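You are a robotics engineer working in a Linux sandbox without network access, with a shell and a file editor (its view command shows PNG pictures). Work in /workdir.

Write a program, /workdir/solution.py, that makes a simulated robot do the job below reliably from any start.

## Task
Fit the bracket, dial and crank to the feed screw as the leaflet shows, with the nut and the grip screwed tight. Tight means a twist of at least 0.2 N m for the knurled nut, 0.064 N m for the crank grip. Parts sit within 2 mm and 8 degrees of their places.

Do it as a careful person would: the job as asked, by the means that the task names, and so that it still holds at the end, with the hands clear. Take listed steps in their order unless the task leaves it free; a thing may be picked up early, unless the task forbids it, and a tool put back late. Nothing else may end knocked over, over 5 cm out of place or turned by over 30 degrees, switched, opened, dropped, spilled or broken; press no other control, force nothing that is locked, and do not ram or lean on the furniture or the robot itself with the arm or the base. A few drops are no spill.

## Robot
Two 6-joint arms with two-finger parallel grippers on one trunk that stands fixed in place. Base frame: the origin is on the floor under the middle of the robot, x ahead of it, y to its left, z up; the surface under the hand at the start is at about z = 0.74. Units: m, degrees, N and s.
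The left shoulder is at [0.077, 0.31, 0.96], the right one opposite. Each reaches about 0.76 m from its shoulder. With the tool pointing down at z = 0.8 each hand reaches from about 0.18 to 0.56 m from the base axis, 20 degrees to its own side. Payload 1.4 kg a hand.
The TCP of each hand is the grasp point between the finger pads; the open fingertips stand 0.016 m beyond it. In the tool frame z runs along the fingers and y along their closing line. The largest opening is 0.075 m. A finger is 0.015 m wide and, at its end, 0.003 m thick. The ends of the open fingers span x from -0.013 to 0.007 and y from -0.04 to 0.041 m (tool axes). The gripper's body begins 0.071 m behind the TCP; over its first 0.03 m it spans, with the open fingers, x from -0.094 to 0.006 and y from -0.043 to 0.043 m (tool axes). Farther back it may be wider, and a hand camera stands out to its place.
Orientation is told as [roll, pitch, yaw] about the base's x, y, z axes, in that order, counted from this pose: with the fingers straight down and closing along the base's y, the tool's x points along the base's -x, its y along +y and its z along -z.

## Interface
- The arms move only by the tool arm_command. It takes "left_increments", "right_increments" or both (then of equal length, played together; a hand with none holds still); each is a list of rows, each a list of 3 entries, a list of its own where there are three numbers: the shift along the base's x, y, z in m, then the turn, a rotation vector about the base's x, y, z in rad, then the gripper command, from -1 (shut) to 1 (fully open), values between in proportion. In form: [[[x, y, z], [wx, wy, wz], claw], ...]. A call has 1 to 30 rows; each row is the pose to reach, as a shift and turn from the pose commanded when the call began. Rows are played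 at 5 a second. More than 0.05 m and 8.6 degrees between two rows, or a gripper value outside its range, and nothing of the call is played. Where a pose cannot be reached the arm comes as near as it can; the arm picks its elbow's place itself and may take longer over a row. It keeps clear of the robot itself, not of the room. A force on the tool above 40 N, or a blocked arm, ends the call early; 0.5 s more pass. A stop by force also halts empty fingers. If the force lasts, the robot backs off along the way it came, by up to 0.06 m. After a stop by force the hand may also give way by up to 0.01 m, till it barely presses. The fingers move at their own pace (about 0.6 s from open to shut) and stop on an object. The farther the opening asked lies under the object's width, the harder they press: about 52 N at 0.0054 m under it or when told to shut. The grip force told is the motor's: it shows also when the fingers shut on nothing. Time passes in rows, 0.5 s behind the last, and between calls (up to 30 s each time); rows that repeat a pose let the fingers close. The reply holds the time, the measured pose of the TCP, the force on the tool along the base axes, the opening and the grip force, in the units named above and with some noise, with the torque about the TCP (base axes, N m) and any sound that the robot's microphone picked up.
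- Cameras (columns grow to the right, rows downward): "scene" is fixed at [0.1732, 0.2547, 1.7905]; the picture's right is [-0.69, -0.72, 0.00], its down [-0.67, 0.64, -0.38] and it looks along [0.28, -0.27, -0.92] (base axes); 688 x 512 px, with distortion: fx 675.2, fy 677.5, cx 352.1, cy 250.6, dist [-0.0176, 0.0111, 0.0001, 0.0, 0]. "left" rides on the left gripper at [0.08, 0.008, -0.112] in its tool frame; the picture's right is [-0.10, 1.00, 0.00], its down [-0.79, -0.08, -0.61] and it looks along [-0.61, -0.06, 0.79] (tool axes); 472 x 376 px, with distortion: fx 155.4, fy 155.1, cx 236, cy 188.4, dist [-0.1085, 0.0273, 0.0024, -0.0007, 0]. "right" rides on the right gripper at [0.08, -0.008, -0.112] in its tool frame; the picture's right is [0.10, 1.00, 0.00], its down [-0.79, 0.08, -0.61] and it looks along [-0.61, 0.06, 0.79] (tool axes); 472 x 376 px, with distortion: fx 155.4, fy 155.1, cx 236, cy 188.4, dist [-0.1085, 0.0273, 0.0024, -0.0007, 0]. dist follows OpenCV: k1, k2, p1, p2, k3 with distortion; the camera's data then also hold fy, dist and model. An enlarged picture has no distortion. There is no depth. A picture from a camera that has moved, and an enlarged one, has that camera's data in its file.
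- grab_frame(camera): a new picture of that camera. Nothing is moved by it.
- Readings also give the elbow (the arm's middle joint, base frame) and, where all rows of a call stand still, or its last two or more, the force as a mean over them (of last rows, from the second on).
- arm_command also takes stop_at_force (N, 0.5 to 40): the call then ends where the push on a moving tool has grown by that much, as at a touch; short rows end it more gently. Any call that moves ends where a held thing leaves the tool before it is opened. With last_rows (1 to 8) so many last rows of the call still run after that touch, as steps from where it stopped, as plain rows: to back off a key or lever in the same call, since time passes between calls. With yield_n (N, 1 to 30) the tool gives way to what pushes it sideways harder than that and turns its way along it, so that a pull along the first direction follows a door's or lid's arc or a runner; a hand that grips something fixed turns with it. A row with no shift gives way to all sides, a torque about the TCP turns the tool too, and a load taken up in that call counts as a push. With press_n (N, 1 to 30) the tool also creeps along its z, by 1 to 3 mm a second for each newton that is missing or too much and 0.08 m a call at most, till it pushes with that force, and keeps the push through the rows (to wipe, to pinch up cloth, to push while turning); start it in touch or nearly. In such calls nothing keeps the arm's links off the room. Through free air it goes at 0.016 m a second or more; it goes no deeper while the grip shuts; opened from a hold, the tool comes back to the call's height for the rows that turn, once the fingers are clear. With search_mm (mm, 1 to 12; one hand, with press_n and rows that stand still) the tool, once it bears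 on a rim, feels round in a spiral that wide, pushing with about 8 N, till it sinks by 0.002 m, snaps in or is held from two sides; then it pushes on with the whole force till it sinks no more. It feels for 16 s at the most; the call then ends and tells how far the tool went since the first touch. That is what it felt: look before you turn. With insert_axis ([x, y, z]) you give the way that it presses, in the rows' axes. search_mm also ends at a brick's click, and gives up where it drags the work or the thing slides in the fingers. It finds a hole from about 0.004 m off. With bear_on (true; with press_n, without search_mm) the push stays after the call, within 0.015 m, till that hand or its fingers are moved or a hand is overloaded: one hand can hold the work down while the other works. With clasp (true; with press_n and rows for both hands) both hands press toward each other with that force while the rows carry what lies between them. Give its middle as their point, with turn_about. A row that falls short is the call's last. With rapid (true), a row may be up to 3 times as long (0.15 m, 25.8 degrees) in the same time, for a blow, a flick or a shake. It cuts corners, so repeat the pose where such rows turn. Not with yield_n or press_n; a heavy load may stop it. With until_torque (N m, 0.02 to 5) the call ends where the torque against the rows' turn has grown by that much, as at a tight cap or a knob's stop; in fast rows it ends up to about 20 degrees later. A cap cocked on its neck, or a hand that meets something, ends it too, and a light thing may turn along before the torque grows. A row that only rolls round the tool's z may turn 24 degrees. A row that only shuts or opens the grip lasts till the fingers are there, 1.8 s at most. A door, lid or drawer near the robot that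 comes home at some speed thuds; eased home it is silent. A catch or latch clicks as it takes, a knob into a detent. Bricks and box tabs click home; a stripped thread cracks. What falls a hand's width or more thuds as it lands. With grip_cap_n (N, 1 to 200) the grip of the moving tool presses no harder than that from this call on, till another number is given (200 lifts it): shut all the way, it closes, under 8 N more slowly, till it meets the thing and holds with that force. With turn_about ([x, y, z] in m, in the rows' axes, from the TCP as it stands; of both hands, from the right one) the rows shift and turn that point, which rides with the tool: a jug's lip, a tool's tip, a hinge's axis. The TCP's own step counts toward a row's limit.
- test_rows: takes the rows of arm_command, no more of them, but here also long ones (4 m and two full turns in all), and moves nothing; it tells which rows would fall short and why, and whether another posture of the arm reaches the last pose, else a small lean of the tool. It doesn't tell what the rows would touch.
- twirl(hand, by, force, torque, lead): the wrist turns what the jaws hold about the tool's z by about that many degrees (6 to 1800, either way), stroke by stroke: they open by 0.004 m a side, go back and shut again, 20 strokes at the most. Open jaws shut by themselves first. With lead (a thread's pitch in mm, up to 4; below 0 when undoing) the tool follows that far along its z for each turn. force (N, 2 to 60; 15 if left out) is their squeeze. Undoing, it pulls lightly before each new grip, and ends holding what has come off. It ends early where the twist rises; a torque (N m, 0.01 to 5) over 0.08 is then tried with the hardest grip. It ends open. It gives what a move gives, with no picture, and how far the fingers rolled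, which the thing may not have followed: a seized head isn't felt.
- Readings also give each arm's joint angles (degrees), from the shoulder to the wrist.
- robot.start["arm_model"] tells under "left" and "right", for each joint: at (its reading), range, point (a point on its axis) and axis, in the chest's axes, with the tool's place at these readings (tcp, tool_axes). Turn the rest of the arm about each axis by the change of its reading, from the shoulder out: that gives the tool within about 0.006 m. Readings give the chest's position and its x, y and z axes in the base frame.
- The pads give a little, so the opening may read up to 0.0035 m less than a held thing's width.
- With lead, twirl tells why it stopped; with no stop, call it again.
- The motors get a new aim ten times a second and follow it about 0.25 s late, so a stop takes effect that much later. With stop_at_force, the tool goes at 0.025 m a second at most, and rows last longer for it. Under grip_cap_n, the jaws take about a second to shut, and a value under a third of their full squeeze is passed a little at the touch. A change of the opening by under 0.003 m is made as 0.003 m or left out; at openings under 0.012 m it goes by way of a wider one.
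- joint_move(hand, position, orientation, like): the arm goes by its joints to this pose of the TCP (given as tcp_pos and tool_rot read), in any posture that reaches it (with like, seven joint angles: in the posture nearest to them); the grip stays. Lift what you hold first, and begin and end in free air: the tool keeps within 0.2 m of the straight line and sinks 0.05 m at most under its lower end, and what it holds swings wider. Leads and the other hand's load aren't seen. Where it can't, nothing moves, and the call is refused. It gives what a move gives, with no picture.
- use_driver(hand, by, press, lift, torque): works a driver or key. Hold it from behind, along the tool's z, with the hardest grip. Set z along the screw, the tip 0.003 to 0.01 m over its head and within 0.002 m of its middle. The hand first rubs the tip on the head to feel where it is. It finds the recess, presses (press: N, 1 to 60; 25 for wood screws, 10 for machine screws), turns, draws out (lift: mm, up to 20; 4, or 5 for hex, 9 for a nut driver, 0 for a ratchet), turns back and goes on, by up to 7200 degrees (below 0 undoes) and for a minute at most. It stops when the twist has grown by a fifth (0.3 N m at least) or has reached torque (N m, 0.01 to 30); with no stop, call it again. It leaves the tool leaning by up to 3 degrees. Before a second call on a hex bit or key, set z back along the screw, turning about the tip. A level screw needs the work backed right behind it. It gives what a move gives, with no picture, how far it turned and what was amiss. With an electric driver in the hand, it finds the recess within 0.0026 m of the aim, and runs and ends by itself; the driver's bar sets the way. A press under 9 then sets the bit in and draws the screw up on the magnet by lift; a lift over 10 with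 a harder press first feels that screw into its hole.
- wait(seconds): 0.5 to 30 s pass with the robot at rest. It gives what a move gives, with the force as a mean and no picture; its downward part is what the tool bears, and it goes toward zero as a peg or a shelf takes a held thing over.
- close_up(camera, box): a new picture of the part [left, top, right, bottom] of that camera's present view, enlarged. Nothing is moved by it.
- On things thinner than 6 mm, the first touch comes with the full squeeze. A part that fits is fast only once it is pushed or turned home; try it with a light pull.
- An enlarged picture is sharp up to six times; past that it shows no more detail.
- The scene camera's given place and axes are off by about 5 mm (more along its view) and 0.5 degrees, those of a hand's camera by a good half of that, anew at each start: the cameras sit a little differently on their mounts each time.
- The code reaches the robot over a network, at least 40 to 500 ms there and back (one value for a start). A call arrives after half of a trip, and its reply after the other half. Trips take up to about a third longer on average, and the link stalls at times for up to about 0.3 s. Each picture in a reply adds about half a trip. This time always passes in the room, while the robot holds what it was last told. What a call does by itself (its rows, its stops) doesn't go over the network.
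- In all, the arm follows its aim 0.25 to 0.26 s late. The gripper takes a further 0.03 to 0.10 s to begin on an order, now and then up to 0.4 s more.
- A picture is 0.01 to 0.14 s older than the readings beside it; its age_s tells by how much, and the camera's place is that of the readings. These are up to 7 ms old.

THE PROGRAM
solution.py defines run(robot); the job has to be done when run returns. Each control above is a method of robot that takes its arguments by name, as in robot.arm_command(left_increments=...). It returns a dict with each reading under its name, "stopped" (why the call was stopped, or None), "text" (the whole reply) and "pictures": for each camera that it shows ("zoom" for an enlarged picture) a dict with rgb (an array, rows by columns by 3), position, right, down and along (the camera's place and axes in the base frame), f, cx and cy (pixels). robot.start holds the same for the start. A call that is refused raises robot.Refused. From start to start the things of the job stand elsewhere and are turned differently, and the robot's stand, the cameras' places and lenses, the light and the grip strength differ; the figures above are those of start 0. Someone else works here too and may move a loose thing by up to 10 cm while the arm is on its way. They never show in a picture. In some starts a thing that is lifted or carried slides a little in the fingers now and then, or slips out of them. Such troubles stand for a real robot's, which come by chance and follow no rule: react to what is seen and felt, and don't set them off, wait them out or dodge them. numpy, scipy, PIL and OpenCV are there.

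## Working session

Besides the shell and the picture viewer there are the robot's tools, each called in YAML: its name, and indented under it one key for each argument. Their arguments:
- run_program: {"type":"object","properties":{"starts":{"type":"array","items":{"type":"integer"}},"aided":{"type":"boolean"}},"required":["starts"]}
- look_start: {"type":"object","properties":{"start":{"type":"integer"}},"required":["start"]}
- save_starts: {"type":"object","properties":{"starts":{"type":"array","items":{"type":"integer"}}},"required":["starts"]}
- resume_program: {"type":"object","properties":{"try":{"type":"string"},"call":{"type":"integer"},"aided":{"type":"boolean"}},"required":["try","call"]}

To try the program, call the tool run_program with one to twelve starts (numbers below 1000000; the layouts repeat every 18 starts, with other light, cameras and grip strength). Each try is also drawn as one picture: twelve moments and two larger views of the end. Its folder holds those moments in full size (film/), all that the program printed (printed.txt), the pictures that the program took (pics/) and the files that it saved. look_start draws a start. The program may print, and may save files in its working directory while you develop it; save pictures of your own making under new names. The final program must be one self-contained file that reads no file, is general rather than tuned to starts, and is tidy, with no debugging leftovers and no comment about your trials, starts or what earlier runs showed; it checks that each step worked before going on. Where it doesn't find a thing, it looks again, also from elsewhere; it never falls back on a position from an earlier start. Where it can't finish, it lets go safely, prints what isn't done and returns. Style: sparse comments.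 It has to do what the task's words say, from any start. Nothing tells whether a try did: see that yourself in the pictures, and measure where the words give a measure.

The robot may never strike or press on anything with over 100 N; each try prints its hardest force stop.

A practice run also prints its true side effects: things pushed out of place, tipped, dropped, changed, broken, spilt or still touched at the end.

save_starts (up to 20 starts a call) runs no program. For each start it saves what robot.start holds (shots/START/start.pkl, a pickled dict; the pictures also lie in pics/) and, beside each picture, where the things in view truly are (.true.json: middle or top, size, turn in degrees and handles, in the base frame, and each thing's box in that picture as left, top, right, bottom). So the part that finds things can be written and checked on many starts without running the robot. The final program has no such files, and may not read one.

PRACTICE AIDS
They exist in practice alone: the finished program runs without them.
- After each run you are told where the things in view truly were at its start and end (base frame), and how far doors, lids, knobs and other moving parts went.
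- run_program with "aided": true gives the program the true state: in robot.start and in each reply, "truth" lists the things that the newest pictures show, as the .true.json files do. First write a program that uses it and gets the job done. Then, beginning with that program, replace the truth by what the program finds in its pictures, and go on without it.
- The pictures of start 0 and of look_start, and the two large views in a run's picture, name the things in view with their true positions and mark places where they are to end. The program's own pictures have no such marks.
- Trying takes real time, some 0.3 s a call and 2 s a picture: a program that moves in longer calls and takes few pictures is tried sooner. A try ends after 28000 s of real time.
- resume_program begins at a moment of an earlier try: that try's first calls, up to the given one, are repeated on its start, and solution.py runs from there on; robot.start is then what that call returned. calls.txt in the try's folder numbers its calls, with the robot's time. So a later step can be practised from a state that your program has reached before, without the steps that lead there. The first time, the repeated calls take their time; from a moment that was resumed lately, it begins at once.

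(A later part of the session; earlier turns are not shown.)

```bash
cd /workdir && cat src/f_bench.py
```

```text
@dataclass(eq=False)
class Part:
    kind: Kind
    seat: float             # height of its foot over the board once fitted
    pose: np.ndarray = None
    home: np.ndarray = None     # where it was last picked up
    fitted: bool = False

    @property
    def body(self):
        return self.kind.shape, self.pose

    @property
    def middle(self):
        return apply(self.pose, UP * self.kind.height * MM / 2)

    def corners(self, margin):
        P = apply(self.pose, self.kind.shape.edges[::7, 0])
        return np.concatenate([P + d * margin for d in np.r_[np.eye(3), -np.eye(3)]])


def entry(part):
    """The height over the board at which a part's foot meets what it goes on."""
    return 0.164 if part.kind is GRIP else 0.181


def spread(shift, z, tilt, turn):
    return np.array([shift * MM, shift * MM, z * MM, *np.radians([tilt, tilt, turn])])


class Bench:
    """What is known of the board and the parts, and the looking and moving that keep it up to date."""

    # Middle, half sides, corner radius, foot and top of what stands fixed, in mm from the screw's foot.
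    HOLDERS = np.array([(0, -270, 14, 14, 0, 0, 14), (0, -165, 20, 24, 0, 0, 7), (-115, 110, 0, 0, 9, 0, 16),
                        (-115, 170, 0, 0, 9, 0, 16), (-105, 250, 0, 0, 11, 0, 10), (-5, 250, 0, 0, 6, 0, 12),
                        (-115, -110, 0, 0, 13, 0, 11), (-115, -175, 0, 0, 7, 0, 11), (-115, -240, 0, 0, 4, 0, 10)]) * MM
    FIXTURES = np.r_[HOLDERS, np.array([(0, 0, 900, 900, 0, -900, -15), (-35, 0, 140, 360, 0, -900, 0),
                                        (0, 0, 27, 33, 0, 0, 26), (230, 0, 95, 300, 0, -900, 260)]) * MM]
    SPINDLE = np.array([(0, 0, 0, 0, 13, 0, 92), (0, 0, 0, 0, 7, 0, 181)]) * MM
    TRUNK = np.array([(0, 0, 185, 395, 0, 815, 872), (60, 300, 0, 0, 55, 860, 1000), (60, -300, 0, 0, 55, 860, 1000)]) * MM

    def __init__(self, robot):
        self.robot = robot
        self.arms = [Arm(robot, "left"), Arm(robot, "right")]
        self.base = None
        self.tint = {}
        self.parts = [Part(kind, seat * MM) for kind, seat in STEPS]

    @property
    def crank(self):
        return next(p for p in self.parts if p.kind is CRANK)

    def other(self, arm):
        return self.arms[arm is self.arms[0]]

    def seat(self, part, yaw=0):
        at = apply(self.base, UP * part.seat)
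        if part.kind is GRIP:
            at[:2] = apply(self.crank.pose, [THROW, 0, 0])[:2]
        return frame(at, self.base[:3, :3] @ rot_z(yaw))

    def threaded(self, part):
        """Whether a part is on the screw, or in the crank's hole, however far down."""
        off = gap(part.pose, self.seat(part))
        return norm(off[:2]) < 0.006 and -0.006 < off[2] < entry(part) - part.seat - 0.002 and tilt_of(part.pose) < 30

    # Seeing

    def landmarks(self):
        return [(BOARD, self.base), (SCREW, self.base)]

    def bodies(self, but=None):
        return [p.body for p in self.parts if p.pose is not None and p is not but]

    def dress(self, view, arm=None):
        if arm:
            view.T = arm.pose @ arm.mount
        view.covers = [(hand(a.opening), a.pose) for a in self.arms]
        return view

    def match_board(self, view, pivot, doubt, base):
        """The move that lays the board on the picture, its covariance and support."""
        marks, rest = [(BOARD, base), (SCREW, base)], self.bodies()
        starts = [np.eye(4)]
        if np.trace(doubt[3:, 3:]) > 0.014 ** 2:
            starts += seek(view, marks, pivot, doubt, rest, 2)
        found = []
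        for start in starts:
            move, cov, support = fit([view], [(s, start @ T) for s, T in marks], pivot, 9 * doubt,
                                     [(s, start @ T) for s, T in rest], 9, spread(1.5, 1.5, 0.4, 0.4), 0.7)
            found.append((move @ start, 3 * cov + np.diag(spread(0.15, 0.15, 0.04, 0.04) ** 2), support))
        return max(found, key=lambda f: f[2])

    def look(self, arm):
        """A picture whose board shows where the hand truly is."""
        view = self.dress(arm.picture())
        pose = arm.pose
        for wider in (0, 1):
            doubt = arm.doubt() + wider * np.diag(spread(4, 4, 1.2, 1.2) ** 2)
            move, cov, support = self.match_board(view, pose[:3, 3], doubt, self.base)
            note("look", arm.side, support, gap(inv(move) @ pose, pose), view=view, bodies=[(s, move @ T) for s, T in self.landmarks()])
            if support > 0.45:
                arm.learn(inv(move) @ pose, cov)
                break
        return self.dress(view, arm)

    def find_board(self):
        for x, y, pitch in [(0.34, 0.2, 10), (0.36, 0.14, 25), (0.3, 0.3, 0)]:
            for arm in self.arms:
                arm.follow([raised(arm.pose, max(0, 1.03 - arm.pose[2, 3])),
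                            frame([x, y * arm.sign, 1.04], hand_axes(-10 * arm.sign, pitch))], hold=2)
            views = [self.dress(arm.picture()) for arm in self.arms]
            guess = guess_board(views)
            found = [self.match_board(v, a.read[:3, 3], a.doubt() + np.diag(spread(12, 0, 0, 2) ** 2), guess)
                     for a, v in zip(self.arms, views)]
            note("board", guess[:2, 3], [f[2] for f in found])
            if min(f[2] for f in found) < 0.5:
                continue
            tools = [inv(move @ guess) @ arm.read for arm, (move, _, _) in zip(self.arms, found)]
            read, local = (np.array([complex(*T[:2, 3]) for T in poses]) for poses in ([a.read for a in self.arms], tools))
            turn = np.angle((read[0] - read[1]) / (local[0] - local[1]))
            at = (read - local * np.exp(1j * turn)).mean()
            self.base = frame([at.real, at.imag, BOARD_TOP], rot(UP * turn))
            for arm, tool, (_, cov, _) in zip(self.arms, tools, found):
                arm.learn(self.base @ tool, cov)
            return
        raise Trouble("the board with the feed screw wasn't found")

    def calibrate(self, arm):
        """Finds how the camera sits on the hand, from the fingertips against the board."""
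        shape = fingertips(arm.opening)
        for x, y in [(-0.09, 0.2), (-0.12, 0.14), (-0.06, 0.26)]:
            self.travel(arm, self.stance(arm, x, y * arm.sign, 0.12))
            self.look(arm)
            tips = [shape.edges[shape.edges[:, 0, 1] * side > 0, 0] for side in (1, -1)]
            views = [arm.zoom(apply(arm.pose, P[P[:, 2] > -0.005])) for P in tips]
            for v in views:
                v.T = arm.camera
            T, support = locate(views, shape, [np.eye(4)], 0.009, spread(2.5, 3.5, 0.25, 0.25))
            note("mount", arm.side, support, gap(T, np.eye(4)), view=views[0], bodies=[(shape, T)])
            if support > 0.6:
                arm.remount(inv(T) @ arm.camera)
                return
        raise Trouble(f"the {arm.side} fingertips weren't seen")

    def stance(self, arm, x, y, z):
        """The steepest pose for looking down from about this place over the board."""
        at = apply(self.base, [x, y, z])
        inward = unit((arm.chain.root - at) * [1, 1, 0])
        poses = [frame(at + inward * back, hand_axes(0, pitch))
                 for back in np.arange(0, 0.3, 0.03) for pitch in (5, 15)]
        return poses[np.argmax(arm.room(poses) > 4)]

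    def off_board(self, point):
        """How far outside the board's edge a point lies, and the way out."""
        x, y, _ = apply(inv(self.base), point)
        far, way = max([(-0.175 - x, (-1, 0)), (x - 0.105, (1, 0)), (y - 0.36, (0, 1)), (-0.36 - y, (0, -1))])
        return far, self.base[:3, :2] @ way

    def measure(self, view, part, reach, turns=(0,), tilt=0):
        """A loose part's pose from an enlarged picture: on one of the floors, or leaning on the board's edge."""
        kind, others = part.kind, self.landmarks() + self.bodies(part)
        middle, ray = UP * kind.height * MM / 2, part.middle - view.eye
        turn, radius = 8 if kind.period or 0 < tilt < 180 else 0, kind.width / 2 * MM
        yaw = bearing(part.pose[:2, 2]) if 0 < tilt < 180 else yaw_of(part.pose) if kind.period else 0

        def along(z, lean=None):
            poses = [resting(kind, UP * (BOARD_TOP + z * MM), yaw + t, tilt) for t in turns]
            mid = apply(poses[0], middle)
            at = view.eye + ray * (mid[2] - view.eye[2]) / ray[2]
            return [nudge(T, np.r_[at - mid, np.zeros(3) if lean is None else lean], mid) for T in poses]

        found = []
        for z in (-15, 0) if tilt else (-15, 0, 5.5 if kind is GRIP else 7):
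            guesses = along(z)
            far = self.off_board(apply(guesses[0], middle))[0]
            if far > 0 if z < 0 else far < 0.006:
                T, support = locate([view], kind.shape, guesses, reach, spread(8, 0.3, 2 if turn and tilt else 0.2, turn), others)
                on_holder = self.distances(apply(inv(self.base), T[:3, 3]), self.HOLDERS) < 0.004
                if tilt or on_holder == (z > 0):
                    found.append((T, support))
        far, way = self.off_board(part.middle)
        if tilt in (0, 180) and -0.012 < far < 2 * radius + 0.01:
            for lean in (np.arange(12, 40, 12) if reach > 0.012 else [None]):
                guesses = along(-5, np.cross(UP, way) * np.radians(lean)) if lean else [part.pose]
                T, support = locate([view], kind.shape, guesses, reach, spread(3, 3, 8, turn), others)
                found.append((T, support - 0.05))
        T, support = max(found, key=lambda f: f[1], default=(part.pose, 0))
        note("measure", kind.name, tilt, [f[1] for f in found], apply(inv(self.base), T[:3, 3]), tilt_of(T), yaw_of(T), view=view, bodies=[(kind.shape, T)])
        return T, support

    def identify(self, view, part, lying):
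        """The pose and support of a part that may lie any way round."""
        kind = part.kind
        turns = np.arange(0, kind.period, 15 if kind is BRACKET else 180) if kind.period else [0]
        found = [self.measure(view, part, 0.018, turns)]
        for tilt in RESTS.get(kind, ()):
            if tilt == 180:
                found.append(self.measure(view, part, 0.018, tilt=tilt))
            elif lying and found[0][1] < 0.8:
                found.append(self.measure(view, part, 0.018, np.arange(0, 360, 15), tilt))
        return max(found, key=lambda f: f[1])

    def spot(self, arm, lying=False):
        """Looks for the parts whose places aren't known, from where the arm is."""
        view = self.look(arm)
        missing = {p.kind for p in self.parts if p.pose is None}
        hints = [(score * (0.6 if kind in (GRIP, CRANK) else 1), kind, T) for kind in KINDS if kind in missing
                 for score, T in scan(view, self.base, kind) if score > (0.15 if lying else 0.27)]
        for score, kind, T in sorted(hints, key=lambda h: -h[0]):
            part = next((p for p in self.parts if p.kind is kind and p.pose is None), None)
            ray = apply(T, UP * kind.height * MM) - view.eye
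            floor = view.eye + ray * (BOARD_TOP + MM - view.eye[2]) / ray[2]
            x = apply(inv(self.base), T[:3, 3])[0]
            if part is None or not -0.3 < x < 0.135 or not view.clear(floor[None], self.landmarks() + self.bodies())[0]:
                continue
            part.pose = T
            zoom = self.dress(arm.zoom(part.corners(0.02)))
            part.pose, support = self.identify(zoom, part, lying)
            a = np.arange(24) * np.pi / 12
            face = np.c_[np.cos(a), np.sin(a), 0 * a] * np.mean(kind.face) * MM + UP * kind.height * MM
            if tilt_of(part.pose) > 45:
                face = (face - UP * kind.height * MM / 2) * [1, 1, 0] + UP * kind.height * MM / 2
            colour = likeness(view.sample(view.project(apply(part.pose, face))), board_tint(view, self.base), kind).mean()
            note("spot", kind.name, score, support, colour, tilt_of(part.pose))
            if support < 0.66 or colour < 0.1:
                part.pose = None

    def survey(self, wanted, near=None):
        """Looks from one place after another till the wanted parts are found; first round the point `near`."""
        places = [(arm, x, y * arm.sign, z)
                  for x, y, z in [(-0.11, 0.2, 0.19), (-0.13, 0.06, 0.24), (-0.05, 0.33, 0.17), (-0.2, 0.2, 0.19),
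                                  (-0.02, 0.16, 0.15), (-0.15, 0.42, 0.19)] for arm in self.arms]
        if near is not None:
            x, y, _ = apply(inv(self.base), near)
            places.sort(key=lambda p: np.hypot(p[1] + 0.04 - x, p[2] - y))
            places.insert(0, (self.arms[int(near[1] < 0)], x - 0.04, y, 0.17 if abs(y) > 0.12 else 0.24))
        for arm, *place in places:
            if all(p.pose is not None for p in wanted):
                return
            self.park(self.other(arm))
            self.travel(arm, self.stance(arm, *place))
            self.spot(arm, near is not None)

    # Keeping clear

    def obstacles(self, but=()):
        back, rows = inv(self.base), []
        for p in self.parts:
            if p.pose is None or p in but:
                continue
            T = back @ p.pose
            if tilt_of(T) < 45:
                rows += [(*apply(T, [x * MM, 0, 0])[:2], 0, 0, r * MM, T[2, 3],
                          apply(T, [x * MM, 0, top * MM])[2] + r * MM * norm(T[2, :2])) for x, r, top in p.kind.bulk]
            else:
                P, mid = apply(back, p.corners(0)), apply(back, p.middle)[:2]
                rows.append((*mid, 0, 0, np.linalg.norm(P[:, :2] - mid, axis=1).max(), P[:, 2].min(), P[:, 2].max()))
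        rows += [(*apply(back, [x, y, 0])[:2], a, b, r, z0 - BOARD_TOP, z1 - BOARD_TOP)
                 for x, y, a, b, r, z0, z1 in self.TRUNK]
        return np.r_[rows, self.FIXTURES]

    @staticmethod
    def distances(P, blocks):
        x, y, z = (P[..., i, None] for i in range(3))
        cx, cy, a, b, r, z0, z1 = blocks.T
        side = np.hypot(np.maximum(np.abs(x - cx) - a, 0), np.maximum(np.abs(y - cy) - b, 0)) - r
        over = np.maximum(z - z1, z0 - z)
        return (np.hypot(np.maximum(side, 0), np.maximum(over, 0)) + np.minimum(np.maximum(side, over), 0)).min(-1)

    def clearance(self, poses, balls, blocks):
        T = inv(self.base) @ np.array(poses)
        P = balls[:, :3] @ T[:, :3, :3].transpose(0, 2, 1) + T[:, None, :3, 3]
        return (self.distances(P, blocks) - balls[:, 3]).min(1)

    @staticmethod
    def apart(moving, standing):
        """The gap between each row of one arm's balls and all of the other's."""
        standing = standing.reshape(-1, 4)
        flat = moving.reshape(-1, 4)
        gaps = cdist(flat[:, :3], standing[:, :3]) - standing[:, 3] - flat[:, 3:]
        return gaps.reshape(len(moving), -1).min(1)

    def route(self, arm, goal):
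        """The clearest way to a pose: how much room it lacks, and its poses."""
        start, balls, other, load = arm.pose, hand_balls(arm.opening), self.other(arm).balls(), arm.load
        if load:
            points = apply(arm.held, load.kind.shape.edges[::9, 0])
            balls = np.r_[balls, np.c_[points, np.full(len(points), 0.003)]]
        blocks = np.r_[self.obstacles([load]), self.SPINDLE]

        def room(q):
            return np.minimum(self.clearance(arm.chain.forward(q)[0], balls, blocks),
                              self.apart(arm.chain.balls(q, arm.opening), other) - 0.04)

        ends = room(arm.chain.solve([start, goal])[0])
        found = []
        for back, high in [(None, 0), *((b, h) for b in (0, 0.05, 0.11) for h in (0.88, 0.94, 1.0, 1.05))]:
            vias = [] if back is None else [
                nudge(T, np.r_[unit(arm.chain.root - T[:3, 3])[:2] * back, max(0, high - T[2, 3]), 0, 0, 0])
                for T in (start, goal)]
            q, spare = arm.chain.solve([start, *vias, goal])
            if vias and spare[1:-1].min() < min(3, spare[0], spare[-1]) - 0.5:
                continue
            q = np.concatenate([np.linspace(a, b, int(np.abs(b - a).max() / 0.05) + 2)[1:] for a, b in zip(q, q[1:])])
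            path = arm.chain.forward(q)[0]
            way = np.cumsum(np.linalg.norm(np.diff(np.r_[[start], path][:, :3, 3], axis=0), axis=1))
            wanted = np.minimum(0.025, np.minimum(ends[0] + 0.3 * way, ends[1] + 0.3 * (way[-1] - way)))
            lack = max(0, (wanted - room(q)).max() - 0.002)
            found.append((lack + 0.005 * way[-1], lack, [*path[:-1], goal]))
            if lack == 0:
                break
        return min(found, key=lambda f: f[0])[1:]

    def travel(self, arm, goal, polite=False):
        """Takes the hand to a pose by the way that keeps clearest. The other hand makes room, unless polite."""
        other = self.other(arm)
        for _ in range(3):
            if norm(gap(goal, arm.pose) * [1, 1, 1, 0.1, 0.1, 0.1]) < 0.008:
                return
            lack, path = self.route(arm, goal)
            if not polite and self.apart(arm.balls(path), other.balls()).min() < 0.075:
                self.park(other)
                lack, path = self.route(arm, goal)
            note("travel", arm.side, goal[:3, 3], lack)
            stopped = arm.follow(path, hold=2)
            if not stopped or norm(gap(goal, arm.pose)[:3]) < 0.012:
                return
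            if "other arm" not in stopped or polite:
                break
            self.park(other)
        raise Trouble(f"the {arm.side} arm was stopped on its way: {stopped}")

    def park(self, arm):
        self.travel(arm, frame([0.29, 0.43 * arm.sign, 1.03], hand_axes(10 * arm.sign, 15)), polite=True)
```

```bash
cd /workdir && cat src/g_plan.py src/b_kin.py src/c_parts.py
```

```text
def gape(kind):
    """How wide the fingers open for a part, in mm."""
    return round(kind.width + 14)


def grasp(kind, yaw, pitch):
    """The tool in a part's frame, with the pads' ends on the part's axis."""
    R = hand_axes(yaw, pitch)
    beyond = 0 if pitch > 55 else 4 if kind.height > 24 else 1
    point = rot_z(yaw) @ [beyond, 0, kind.hold + 7.6] + [16.5 * (kind is CRANK), 0, 0]
    return frame(point * MM - R @ PAD, R)


@dataclass
class Plan:
    merit: float
    arm: Arm
    grasp: np.ndarray
    target: np.ndarray      # where the part is to go


class Planner(Bench):
    """Chooses hand, lean and heading by reach and room."""

    def ease(self, arm, poses, lift, opening, blocks):
        """How well the hand can be at each pose and lifted above it; 0 is just enough, 10 is plenty."""
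        both = [*poses, *(raised(T, lift) for T in poses)]
        room = arm.room(both) - 3
        clear = self.clearance(both, hand_balls(opening), blocks)
        return np.minimum(np.minimum(room * 0.8, 10), np.where(clear < 0, clear / MM, 4 + clear / MM)).reshape(2, -1).min(0)

    def pick_ease(self, arm, part, poses):
        aside = np.array([abs(wrap(heading_of(T) - bearing(T[:3, 3] - arm.chain.root))) for T in poses])
        blocks = self.obstacles([part])
        if not self.threaded(part):
            blocks = np.r_[blocks, self.SPINDLE]
        return self.ease(arm, poses, 0.035, gape(part.kind), blocks) * (1 - aside / 600)

    def grasps(self, kind, pose, pitch):
        """The ways to close on a part with the hand at about this lean."""
        tilt = tilt_of(pose)
        over = frame(UP * kind.height * MM, rot([0, np.pi, 0]))
        if tilt > 135:
            return [over @ grasp(kind, yaw, pitch) for yaw in range(0, 360, 10)]
        if tilt > 45:
            down = bearing(-pose[2, :2])
            ways = [grasp(kind, down, tilt + pitch), over @ grasp(kind, 180 - down, 180 - tilt + pitch)]
        else:
            ways = [grasp(kind, yaw, pitch) for yaw in range(0, 360, 180 if kind is CRANK else 10)]
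        foot = apply(inv(self.base), [*pose[:2, 3], lowest(kind, pose)])
        floor = foot[2] + BOARD_TOP if tilt > 45 or foot[2] < 0.003 else 0
        tips = np.array([FINGER_CORNER, [-0.005, 0, 0.016]])
        return [inv(pose) @ raised(pose @ G, max(0, floor + 0.6 * MM - apply(pose @ G, tips)[:, 2].min())) for G in ways]

    def yaws(self, part, G):
        """The turns that a part may be given on the screw."""
        if part.kind is BRACKET:
            return np.array([93, -87])
        if part.kind is CRANK:
            return np.array([-90] if self.threaded(part) else [-90, -115, -130, -150, -65, -50, -30])
        return np.arange(-120, 121, 10) - heading_of(G)

    def plan(self, part, pose):
        """The best way to take the part from that pose straight to the screw."""
        kind, tilt, threaded = part.kind, tilt_of(pose), self.threaded(part)
        if tilt > 135:
            return None
        blocks = self.obstacles([p for p in self.parts if p.fitted or p is part])
        lift = (pose[2, 3] - BOARD_TOP if threaded else entry(part) + 0.015) + 0.005 - part.seat
        pitches = np.array([70, 80, 90]) - tilt if tilt > 45 else (45, 60, 72) if threaded else (45, 40, 52)
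        best = Plan(-np.inf, None, None, None)
        for arm, pitch in product(self.arms, pitches):
            grasps = self.grasps(kind, pose, pitch)[:1 if tilt > 45 else None]
            picks = self.pick_ease(arm, part, [pose @ G for G in grasps])
            for i in np.argsort(-picks)[:None if kind.period else 1]:
                if picks[i] < max(0, best.merit - 2):
                    break
                G = grasps[i]
                yaws = self.yaws(part, G)
                targets = [self.seat(part, yaw) for yaw in yaws]
                places = self.ease(arm, [T @ G for T in targets], lift, gape(kind), blocks)
                aside = np.abs(wrap(yaws + heading_of(G) + 35 * arm.sign - 40 * (kind in LEADS)))
                merit = np.minimum(places, picks[i]) + 0.1 * (places + picks[i]) - 0.01 * aside - 0.05 * abs(pitch - pitches[0])
                if kind is CRANK:
                    merit += 8 * (yaws == -90)
                j = np.where(places >= 0, merit, -np.inf).argmax()
                if places[j] >= 0 and merit[j] > best.merit:
                    best = Plan(merit[j], arm, G, targets[j])
        return best if best.arm else None

    def free_spots(self, part):
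        """Empty patches of the board, the handiest first."""
        blocks = np.r_[self.obstacles([part]), self.SPINDLE]
        spots = np.array(list(product(np.arange(-0.14, 0.07, 0.035), np.arange(-0.315, 0.32, 0.035), [0.004])))
        size = max(part.kind.height / 2, *(abs(x) + r for x, r, _ in part.kind.bulk)) * MM
        spots = spots[self.distances(spots, blocks[blocks[:, 6] > MM]) > size + 0.012] * [1, 1, 0]
        return sorted(apply(self.base, spots), key=lambda p: 0.3 * norm(p - part.pose[:3, 3])
                      + min(abs(norm((p - a.chain.root)[:2]) - 0.36) for a in self.arms))

    def puts(self, arm, part, G, spot):
        """The ways to set a held part down at a spot, as (ease, pose); only upright or on its side."""
        kind = part.kind
        headings = range(-110, 111, 20)
        poses = [] if kind is GRIP else [frame(spot, rot_z(h - heading_of(G))) for h in headings]
        for tilt in (t for t in RESTS.get(kind, ()) if t < 180):
            for h, side in product(headings, (0, 180)):
                # The axis is left leaning a little the way that it stands, and drops flat when let go.
                lean = 8 * (kind is NUT and tilt_of(part.pose) > 135)
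                poses.append(resting(kind, spot, h + side, tilt + lean) @ frame(R=rot_z(side - heading_of(G))))
        ease = self.pick_ease(arm, part, [T @ G for T in poses])
        return sorted(((e, T) for e, T in zip(ease, poses) if e >= 2), key=lambda p: -p[0])

    def plan_ferry(self, part):
        """A way to set the part down on the board so that it can go on from there."""
        inverted, picks = tilt_of(part.pose) > 135, []
        for arm in self.arms:
            grasps = [G for pitch in ((52, 48) if inverted else (0, 15, 30, 45)) for G in self.grasps(part.kind, part.pose, pitch)]
            ease = self.pick_ease(arm, part, [part.pose @ G for G in grasps])
            picks += [(ease[i], arm, grasps[i]) for i in np.argsort(-ease)[:3 if part.kind.period else 1] if ease[i] >= 0]
        best = None
        for spot in self.free_spots(part)[:40]:
            for ease, arm, G in sorted(picks, key=lambda p: -p[0])[:3]:
                for put, target in self.puts(arm, part, G, spot)[:6]:
                    if best and min(put, ease + 3) <= best.merit:
                        break
                    onward = self.plan(part, target)
                    if onward and (not best or min(put, ease + 3, onward.merit) > best.merit):
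                        best = Plan(min(put, ease + 3, onward.merit), arm, G, target)
                    if best and best.merit >= min(6, ease + 3):
                        return best
        return best

    def sweep(self, arm, part, G):
        """The longest run of turns, falling, through which the hand can hold a part on its thread."""
        yaws = np.arange(130, -131, -5) - heading_of(G)
        ease = self.ease(arm, [self.seat(part, yaw) @ G for yaw in yaws], 0.01, gape(part.kind),
                         self.obstacles([p for p in self.parts if p.fitted or p is part]))
        good = yaws[ease > 1]
        return max(np.split(good, np.flatnonzero(np.diff(good) < -6) + 1), key=len)

    def plan_strokes(self, part):
        """The hand, grasp and turns for screwing a part down."""
        options = [(arm, grasp(part.kind, 0, pitch), pitch) for pitch in (45, 55, 65, 75) for arm in self.arms]
        sweeps = [self.sweep(arm, part, G) for arm, G, _ in options]
        i = np.argmax([min(len(s), 29) - 0.1 * o[2] for s, o in zip(sweeps, options)])
        if len(sweeps[i]) < 8:
            raise Trouble(f"no hand can turn the {part.kind.name}")
        cut = max(0, len(sweeps[i]) - 29) // 2
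        return *options[i][:2], sweeps[i][cut:cut + 29]


class Chain:
    """An arm's joints: turret, shoulder, elbow, wrist pitch, wrist yaw and roll."""

    JOINTS = [0, 1, 3, 4, 5, 6]

    def __init__(self, start, side):
        model = start["arm_model"][side]
        chest = frame(start["chest position"], square(np.transpose(start["chest axes"])))
        self.at = np.radians(model["at"])[self.JOINTS]
        self.low, self.high = np.radians(model["range"])[self.JOINTS].T
        self.points = apply(chest, model["point"])[self.JOINTS]
        self.axes = unit(np.array(model["axis"])[self.JOINTS] @ chest[:3, :3].T)
        self.tool = chest @ frame(model["tcp"], square(np.transpose(model["tool_axes"])))
        self.root = self.points[0]

    def forward(self, q):
        """Tool poses, Jacobians and the joints' places for rows of joint angles."""
        R, t = np.tile(np.eye(3), (len(q), 1, 1)), np.zeros((len(q), 3))
        points, axes = [], []
        for point, axis, angle in zip(self.points, self.axes, (q - self.at).T):
            points.append(R @ point + t)
            axes.append(R @ axis)
            R = R @ rot(angle[:, None] * axis)
            t = points[-1] - R @ point
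        T = np.tile(np.eye(4), (len(q), 1, 1))
        T[:, :3, :3], T[:, :3, 3] = R @ self.tool[:3, :3], R @ self.tool[:3, 3] + t
        points, axes = np.stack(points, 1), np.stack(axes, 1)
        J = np.concatenate([np.cross(axes, T[:, None, :3, 3] - points), axes], 2)
        return T, J.transpose(0, 2, 1), points

    def solve(self, poses):
        """Joint angles for the poses, and how many degrees each stays inside the joints' ranges."""
        poses = np.reshape(poses, (-1, 4, 4))
        q = np.tile(self.at, (len(poses), 1))
        for _ in range(14):
            T, J, _ = self.forward(q)
            miss = np.c_[poses[:, :3, 3] - T[:, :3, 3], rotvec(poses[:, :3, :3] @ T[:, :3, :3].transpose(0, 2, 1))]
            size = np.linalg.norm(miss * [1, 1, 1, 0.2, 0.2, 0.2], axis=1)
            if size.max() < 1e-6:
                break
            Jt = J.transpose(0, 2, 1)
            step = (Jt @ np.linalg.solve(J @ Jt + 1e-6 * np.eye(6), miss[..., None]))[..., 0]
            q = np.clip(q + step / np.maximum(1, np.abs(step).max(1) / 0.6)[:, None], self.low, self.high)
        room = np.minimum(q - self.low, self.high - q)
        bend = np.maximum(q[:, 2] - np.radians(STRAIGHT_ELBOW), 0)
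        room[:, 2] = np.minimum(room[:, 2], 4.5 * (1 - np.cos(bend / 2)))
        return q, np.where(size < 1e-4, np.degrees(room.min(1)), -10 - size / MM)

    def balls(self, q, opening):
        """Balls (x, y, z, radius) that fill hand and forearm, for rows of joint angles."""
        T, _, joints = self.forward(q)
        hand = hand_balls(opening)
        elbow, wrist, knuckle = joints[:, 2:3], joints[:, 3:4], joints[:, 4:5]
        P = np.concatenate([hand[:, :3] @ T[:, :3, :3].transpose(0, 2, 1) + T[:, None, :3, 3], knuckle,
                            elbow + (wrist - elbow) * np.linspace(0, 1, 6)[:, None]], 1)
        return np.dstack([P, np.tile(np.r_[hand[:, 3], [0.045] * 7], (len(q), 1))])


def hull_of(*circles):
    a = np.arange(40) * np.pi / 20
    points = np.concatenate([np.c_[x + r * np.cos(a), r * np.sin(a)] for x, r in circles])
    return points[ConvexHull(points).vertices]


def washer(radius, height, bore, edge):
    return Shape().lathe([(bore, 0), (radius - edge, 0), (radius, edge), (radius, height - edge),
                          (radius - edge, height), (bore, height), (bore, 0)])


def bracket():
    s = Shape(2).lathe([(0, 8), (22, 8), (22, 19.3), (21.3, 20), (13.7, 20), (13.7, 16)], solid=False)
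    s.lathe([(14.7, 16), (6.35, 16), (6.35, 0)]).prism(hull_of((0, 23), (30.2, 8.9), (-30.2, 8.9)), 0, 8)
    for x in (30.2, -30.2):
        s.lathe([(4.4, 8), (3.4, 8), (3.4, 0)], at=(x, 0))
    return s.block([(*p, z) for p in hull_of((0, 22)) for z in (8, 16)])


def crank():
    s = Shape().prism(hull_of((-13.4, 12.3), (44, 9.05)), 0, 12).box(-4.6, 4.6, -4.6, 4.6, 0, 12, hole=True)
    return s.lathe([(4.5, 12), (3.5, 12), (3.5, 0)], at=(THROW / MM, 0))


def board():
    s = Shape(6).box(-175, 105, -360, 360, -15, 0, foot=False)
    s.step = 2
    for sy in (1, -1):
        s.box(-26.4, 26.4, *sorted((sy * 22.4, sy * 32.4)), 0, 22)
        for sx in (1, -1):
            s.box(*sorted((sx * 16.4, sx * 26.4)), *sorted((sy * 6, sy * 22.4)), 0, 22)
    return s


def screw():
    s = Shape(2).box(-16, 16, -22, 22, 0, 26)
    s.step = 1
    s.lathe([(0, 26), (7.8, 26), (7.8, 86), (13, 86), (13, 92), (6, 92), (6, 149.6), (4.2, 150.6)])
    s.box(-4.15, 4.15, -4.15, 4.15, 150.6, 163).step = 0.6
    return s.lathe([(0, 163), (3.8, 163), (3.8, 178.3), (3.05, 181), (0, 181)])


@lru_cache(None)
def hand(opening):
    """What a hand hides, for an opening in mm."""
    s = Shape()
    for side in (1, -1):
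        s.block([(x, side * (opening / 2 + y), z) for x, y, z in
                 [(8, -1, 16.5), (-6, -1, 16.5), (8, 3.5, 16.5), (-6, 3.5, 16.5),
                  (8, -1, -34), (-55, -1, -34), (8, 18, -34), (-55, 10, -34)]])
        s.block([(x, side * (opening / 2 + y), z) for x, y, z in
                 [(8, -1, -34), (-55, -1, -34), (8, 18, -34), (-55, 10, -34)]
                 + [(x, y, z) for x in (9, -96) for y in (-1, 28) for z in (-46, -62)]])
    s.block([(x, y, z) for x in (10, -97) for y in (-50, 50) for z in (-55, -88)])
    return s.block([(x, y, z) for x in (-13, -80) for y in (-34, 34) for z in (-88, -240)])


@lru_cache(None)
def fingertips(opening):
    """The fingers' outline as their own camera sees it."""
    s = Shape(1)
    for side in (1, -1):
        points = [(x, side * (opening / 2 + y), z) for x, y, z in
                  [(7, 13.45, -28), (7, 6.94, -12.41), (7, 2.29, 13.5), (7, 1.79, 14.4), (7, 1.15, 14.4), (5, 0, 16),
                   (-4.77, 0, 16), (-15.19, 0, 5), (-25.29, 0, -10), (-32.07, 0, -25)]]
            s.line(a, b, UP, -UP)
    return s


@lru_cache(None)
def hand_balls(opening):
    """Balls (x, y, z, radius with some room) that fill a hand."""
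    balls = [(-45, 0, z, 38) for z in (-100, -130, -165, -200)] + [(87, 0, -119, 21)]
    balls += [(x, 0, -118, 10) for x in (0, 20, 40, 60)]
    balls += [(x, y, -71, 18) for x in (-4, -30, -56, -82) for y in (-34, -11, 11, 34)]
    for side in (1, -1):
        balls += [(x, side * (opening / 2 + y), z, r) for x, y, z, r in
                  [(4.5, 2, 13.5, 2.5), (-3, 2, 13, 3), (3, 3, 4, 5), (-9, 2, 4, 5), (1, 5, -8, 8), (-17, 3, -8, 8),
                   (0, 8, -23, 10), (-28, 4, -23, 10), (-2, 15, -44, 14), (-40, 14, -44, 14), (-78, 14, -52, 16)]]
    return np.array(balls) * MM


@dataclass(frozen=True, eq=False)
class Kind:
    """A sort of part. Lengths in mm, from the middle of its foot."""
    name: str
    shape: Shape
    height: float
    width: float            # between the fingers
    hold: float             # how high the fingers' lowest corner goes
    bulk: tuple             # upright cylinders that hold it: x, radius, top
    face: tuple             # inner and outer radius of its top
    colour: tuple           # red and blue over green, and brightness: logs, against the board's
    period: float = 0       # the turn after which it looks the same; 0 where it is round


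THROW = 44.3 * MM
BOARD, SCREW = board(), screw()
RACE = Kind("thrust race", washer(13, 9, 6.6, 0.5), 9, 26, 1.5, ((0, 13, 9),), (7, 12), (-0.08, 0.26, -0.07))
BRACKET = Kind("bracket", bracket(), 20, 44, 10, ((0, 23, 20), (27, 13, 8), (-27, 13, 8)), (15, 21), (-0.1, 0.13, 0.14), 180)
HUB = Kind("hub", Shape().lathe([(6.35, 0), (19, 0), (19, 3.1), (18.2, 3.9), (11, 3.9), (11, 25), (10, 26), (6.35, 26),
                                 (6.35, 0)]), 26, 22, 9, ((0, 19, 4), (0, 11, 26)), (7, 10), (0.08, -0.28, -0.45))
DIAL = Kind("dial", washer(25.1, 18, 11.6, 1), 18, 50.4, 4, ((0, 25.2, 18),), (13, 24), (-0.08, 0.26, -0.07))
FIBRE = Kind("fibre washer", washer(17.1, 4, 11.5, 0.65), 4, 34.2, -2.2, ((0, 17, 4),), (12, 16.5), (0.48, 0.05, -0.52))
CRANK = Kind("crank", crank(), 12, 22.5, 2, ((-13, 12.3, 12), (6, 12, 12), (25, 11, 12), (44, 9, 12)), (6, 11),
             (-0.06, 0.26, -0.11), 360)
WASHER = Kind("black washer", washer(11, 4, 4.3, 0.7), 4, 22, -2.2, ((0, 11, 4),), (5, 10), (-0.04, 0.17, -0.9))
NUT = Kind("nut", Shape(1.2).lathe([(4.2, 0), (6.9, 0), (7.2, 0.3), (7.2, 3), (12, 3), (13.1, 4.1), (13.1, 13.9), (12, 15),
                                    (4.7, 15), (4.7, 0)], hidden=(2,)), 15, 26, 4, ((0, 13.2, 15),), (5.5, 12), (0.08, -0.33, -0.33))
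GRIP = Kind("grip", Shape(1).lathe([(0, 1.5), (2.1, 1.5), (2.7, 2.5), (2.7, 10.7), (6, 10.7), (6, 15), (7.6, 21.3), (8.5, 36),
                                    (8.9, 48.6), (7.3, 54), (5.4, 56.5), (0, 58)], hidden=(2, 6, 7, 8, 9)),
            58, 17.6, 30, ((0, 9, 58),), (0, 7), (-0.02, 0.11, -1.03))
KINDS = [RACE, BRACKET, HUB, DIAL, FIBRE, CRANK, WASHER, NUT, GRIP]
STEPS = [(RACE, 92), (BRACKET, 101), (RACE, 117), (HUB, 126), (DIAL, 130), (FIBRE, 148), (CRANK, 152), (WASHER, 164),
         (NUT, 168), (GRIP, 154)]
LEADS = {NUT: 1.25 * MM, GRIP: 1.0 * MM}
# The tilts, other than upright, at which a part can lie.
RESTS = {NUT: (180, 90), GRIP: (88,), HUB: (110,), RACE: (90,), DIAL: (90,)}
BOARD_TOP = 0.755
FINGER_CORNER = np.array([6.3, 0, 15.4]) * MM
PAD = np.array([1, 0, 10]) * MM


def lowest(kind, pose):
    return apply(pose, kind.shape.edges[:, 0])[:, 2].min()


def resting(kind, point, yaw, tilt):
    """A part on the floor at that point, its top tilted toward the heading yaw."""
    R = rot_z(yaw) @ rot([0, np.radians(tilt), 0])
    return frame(point - np.r_[R[:2, 2] * kind.height * MM / 2, lowest(kind, frame(R=R))], R)
```

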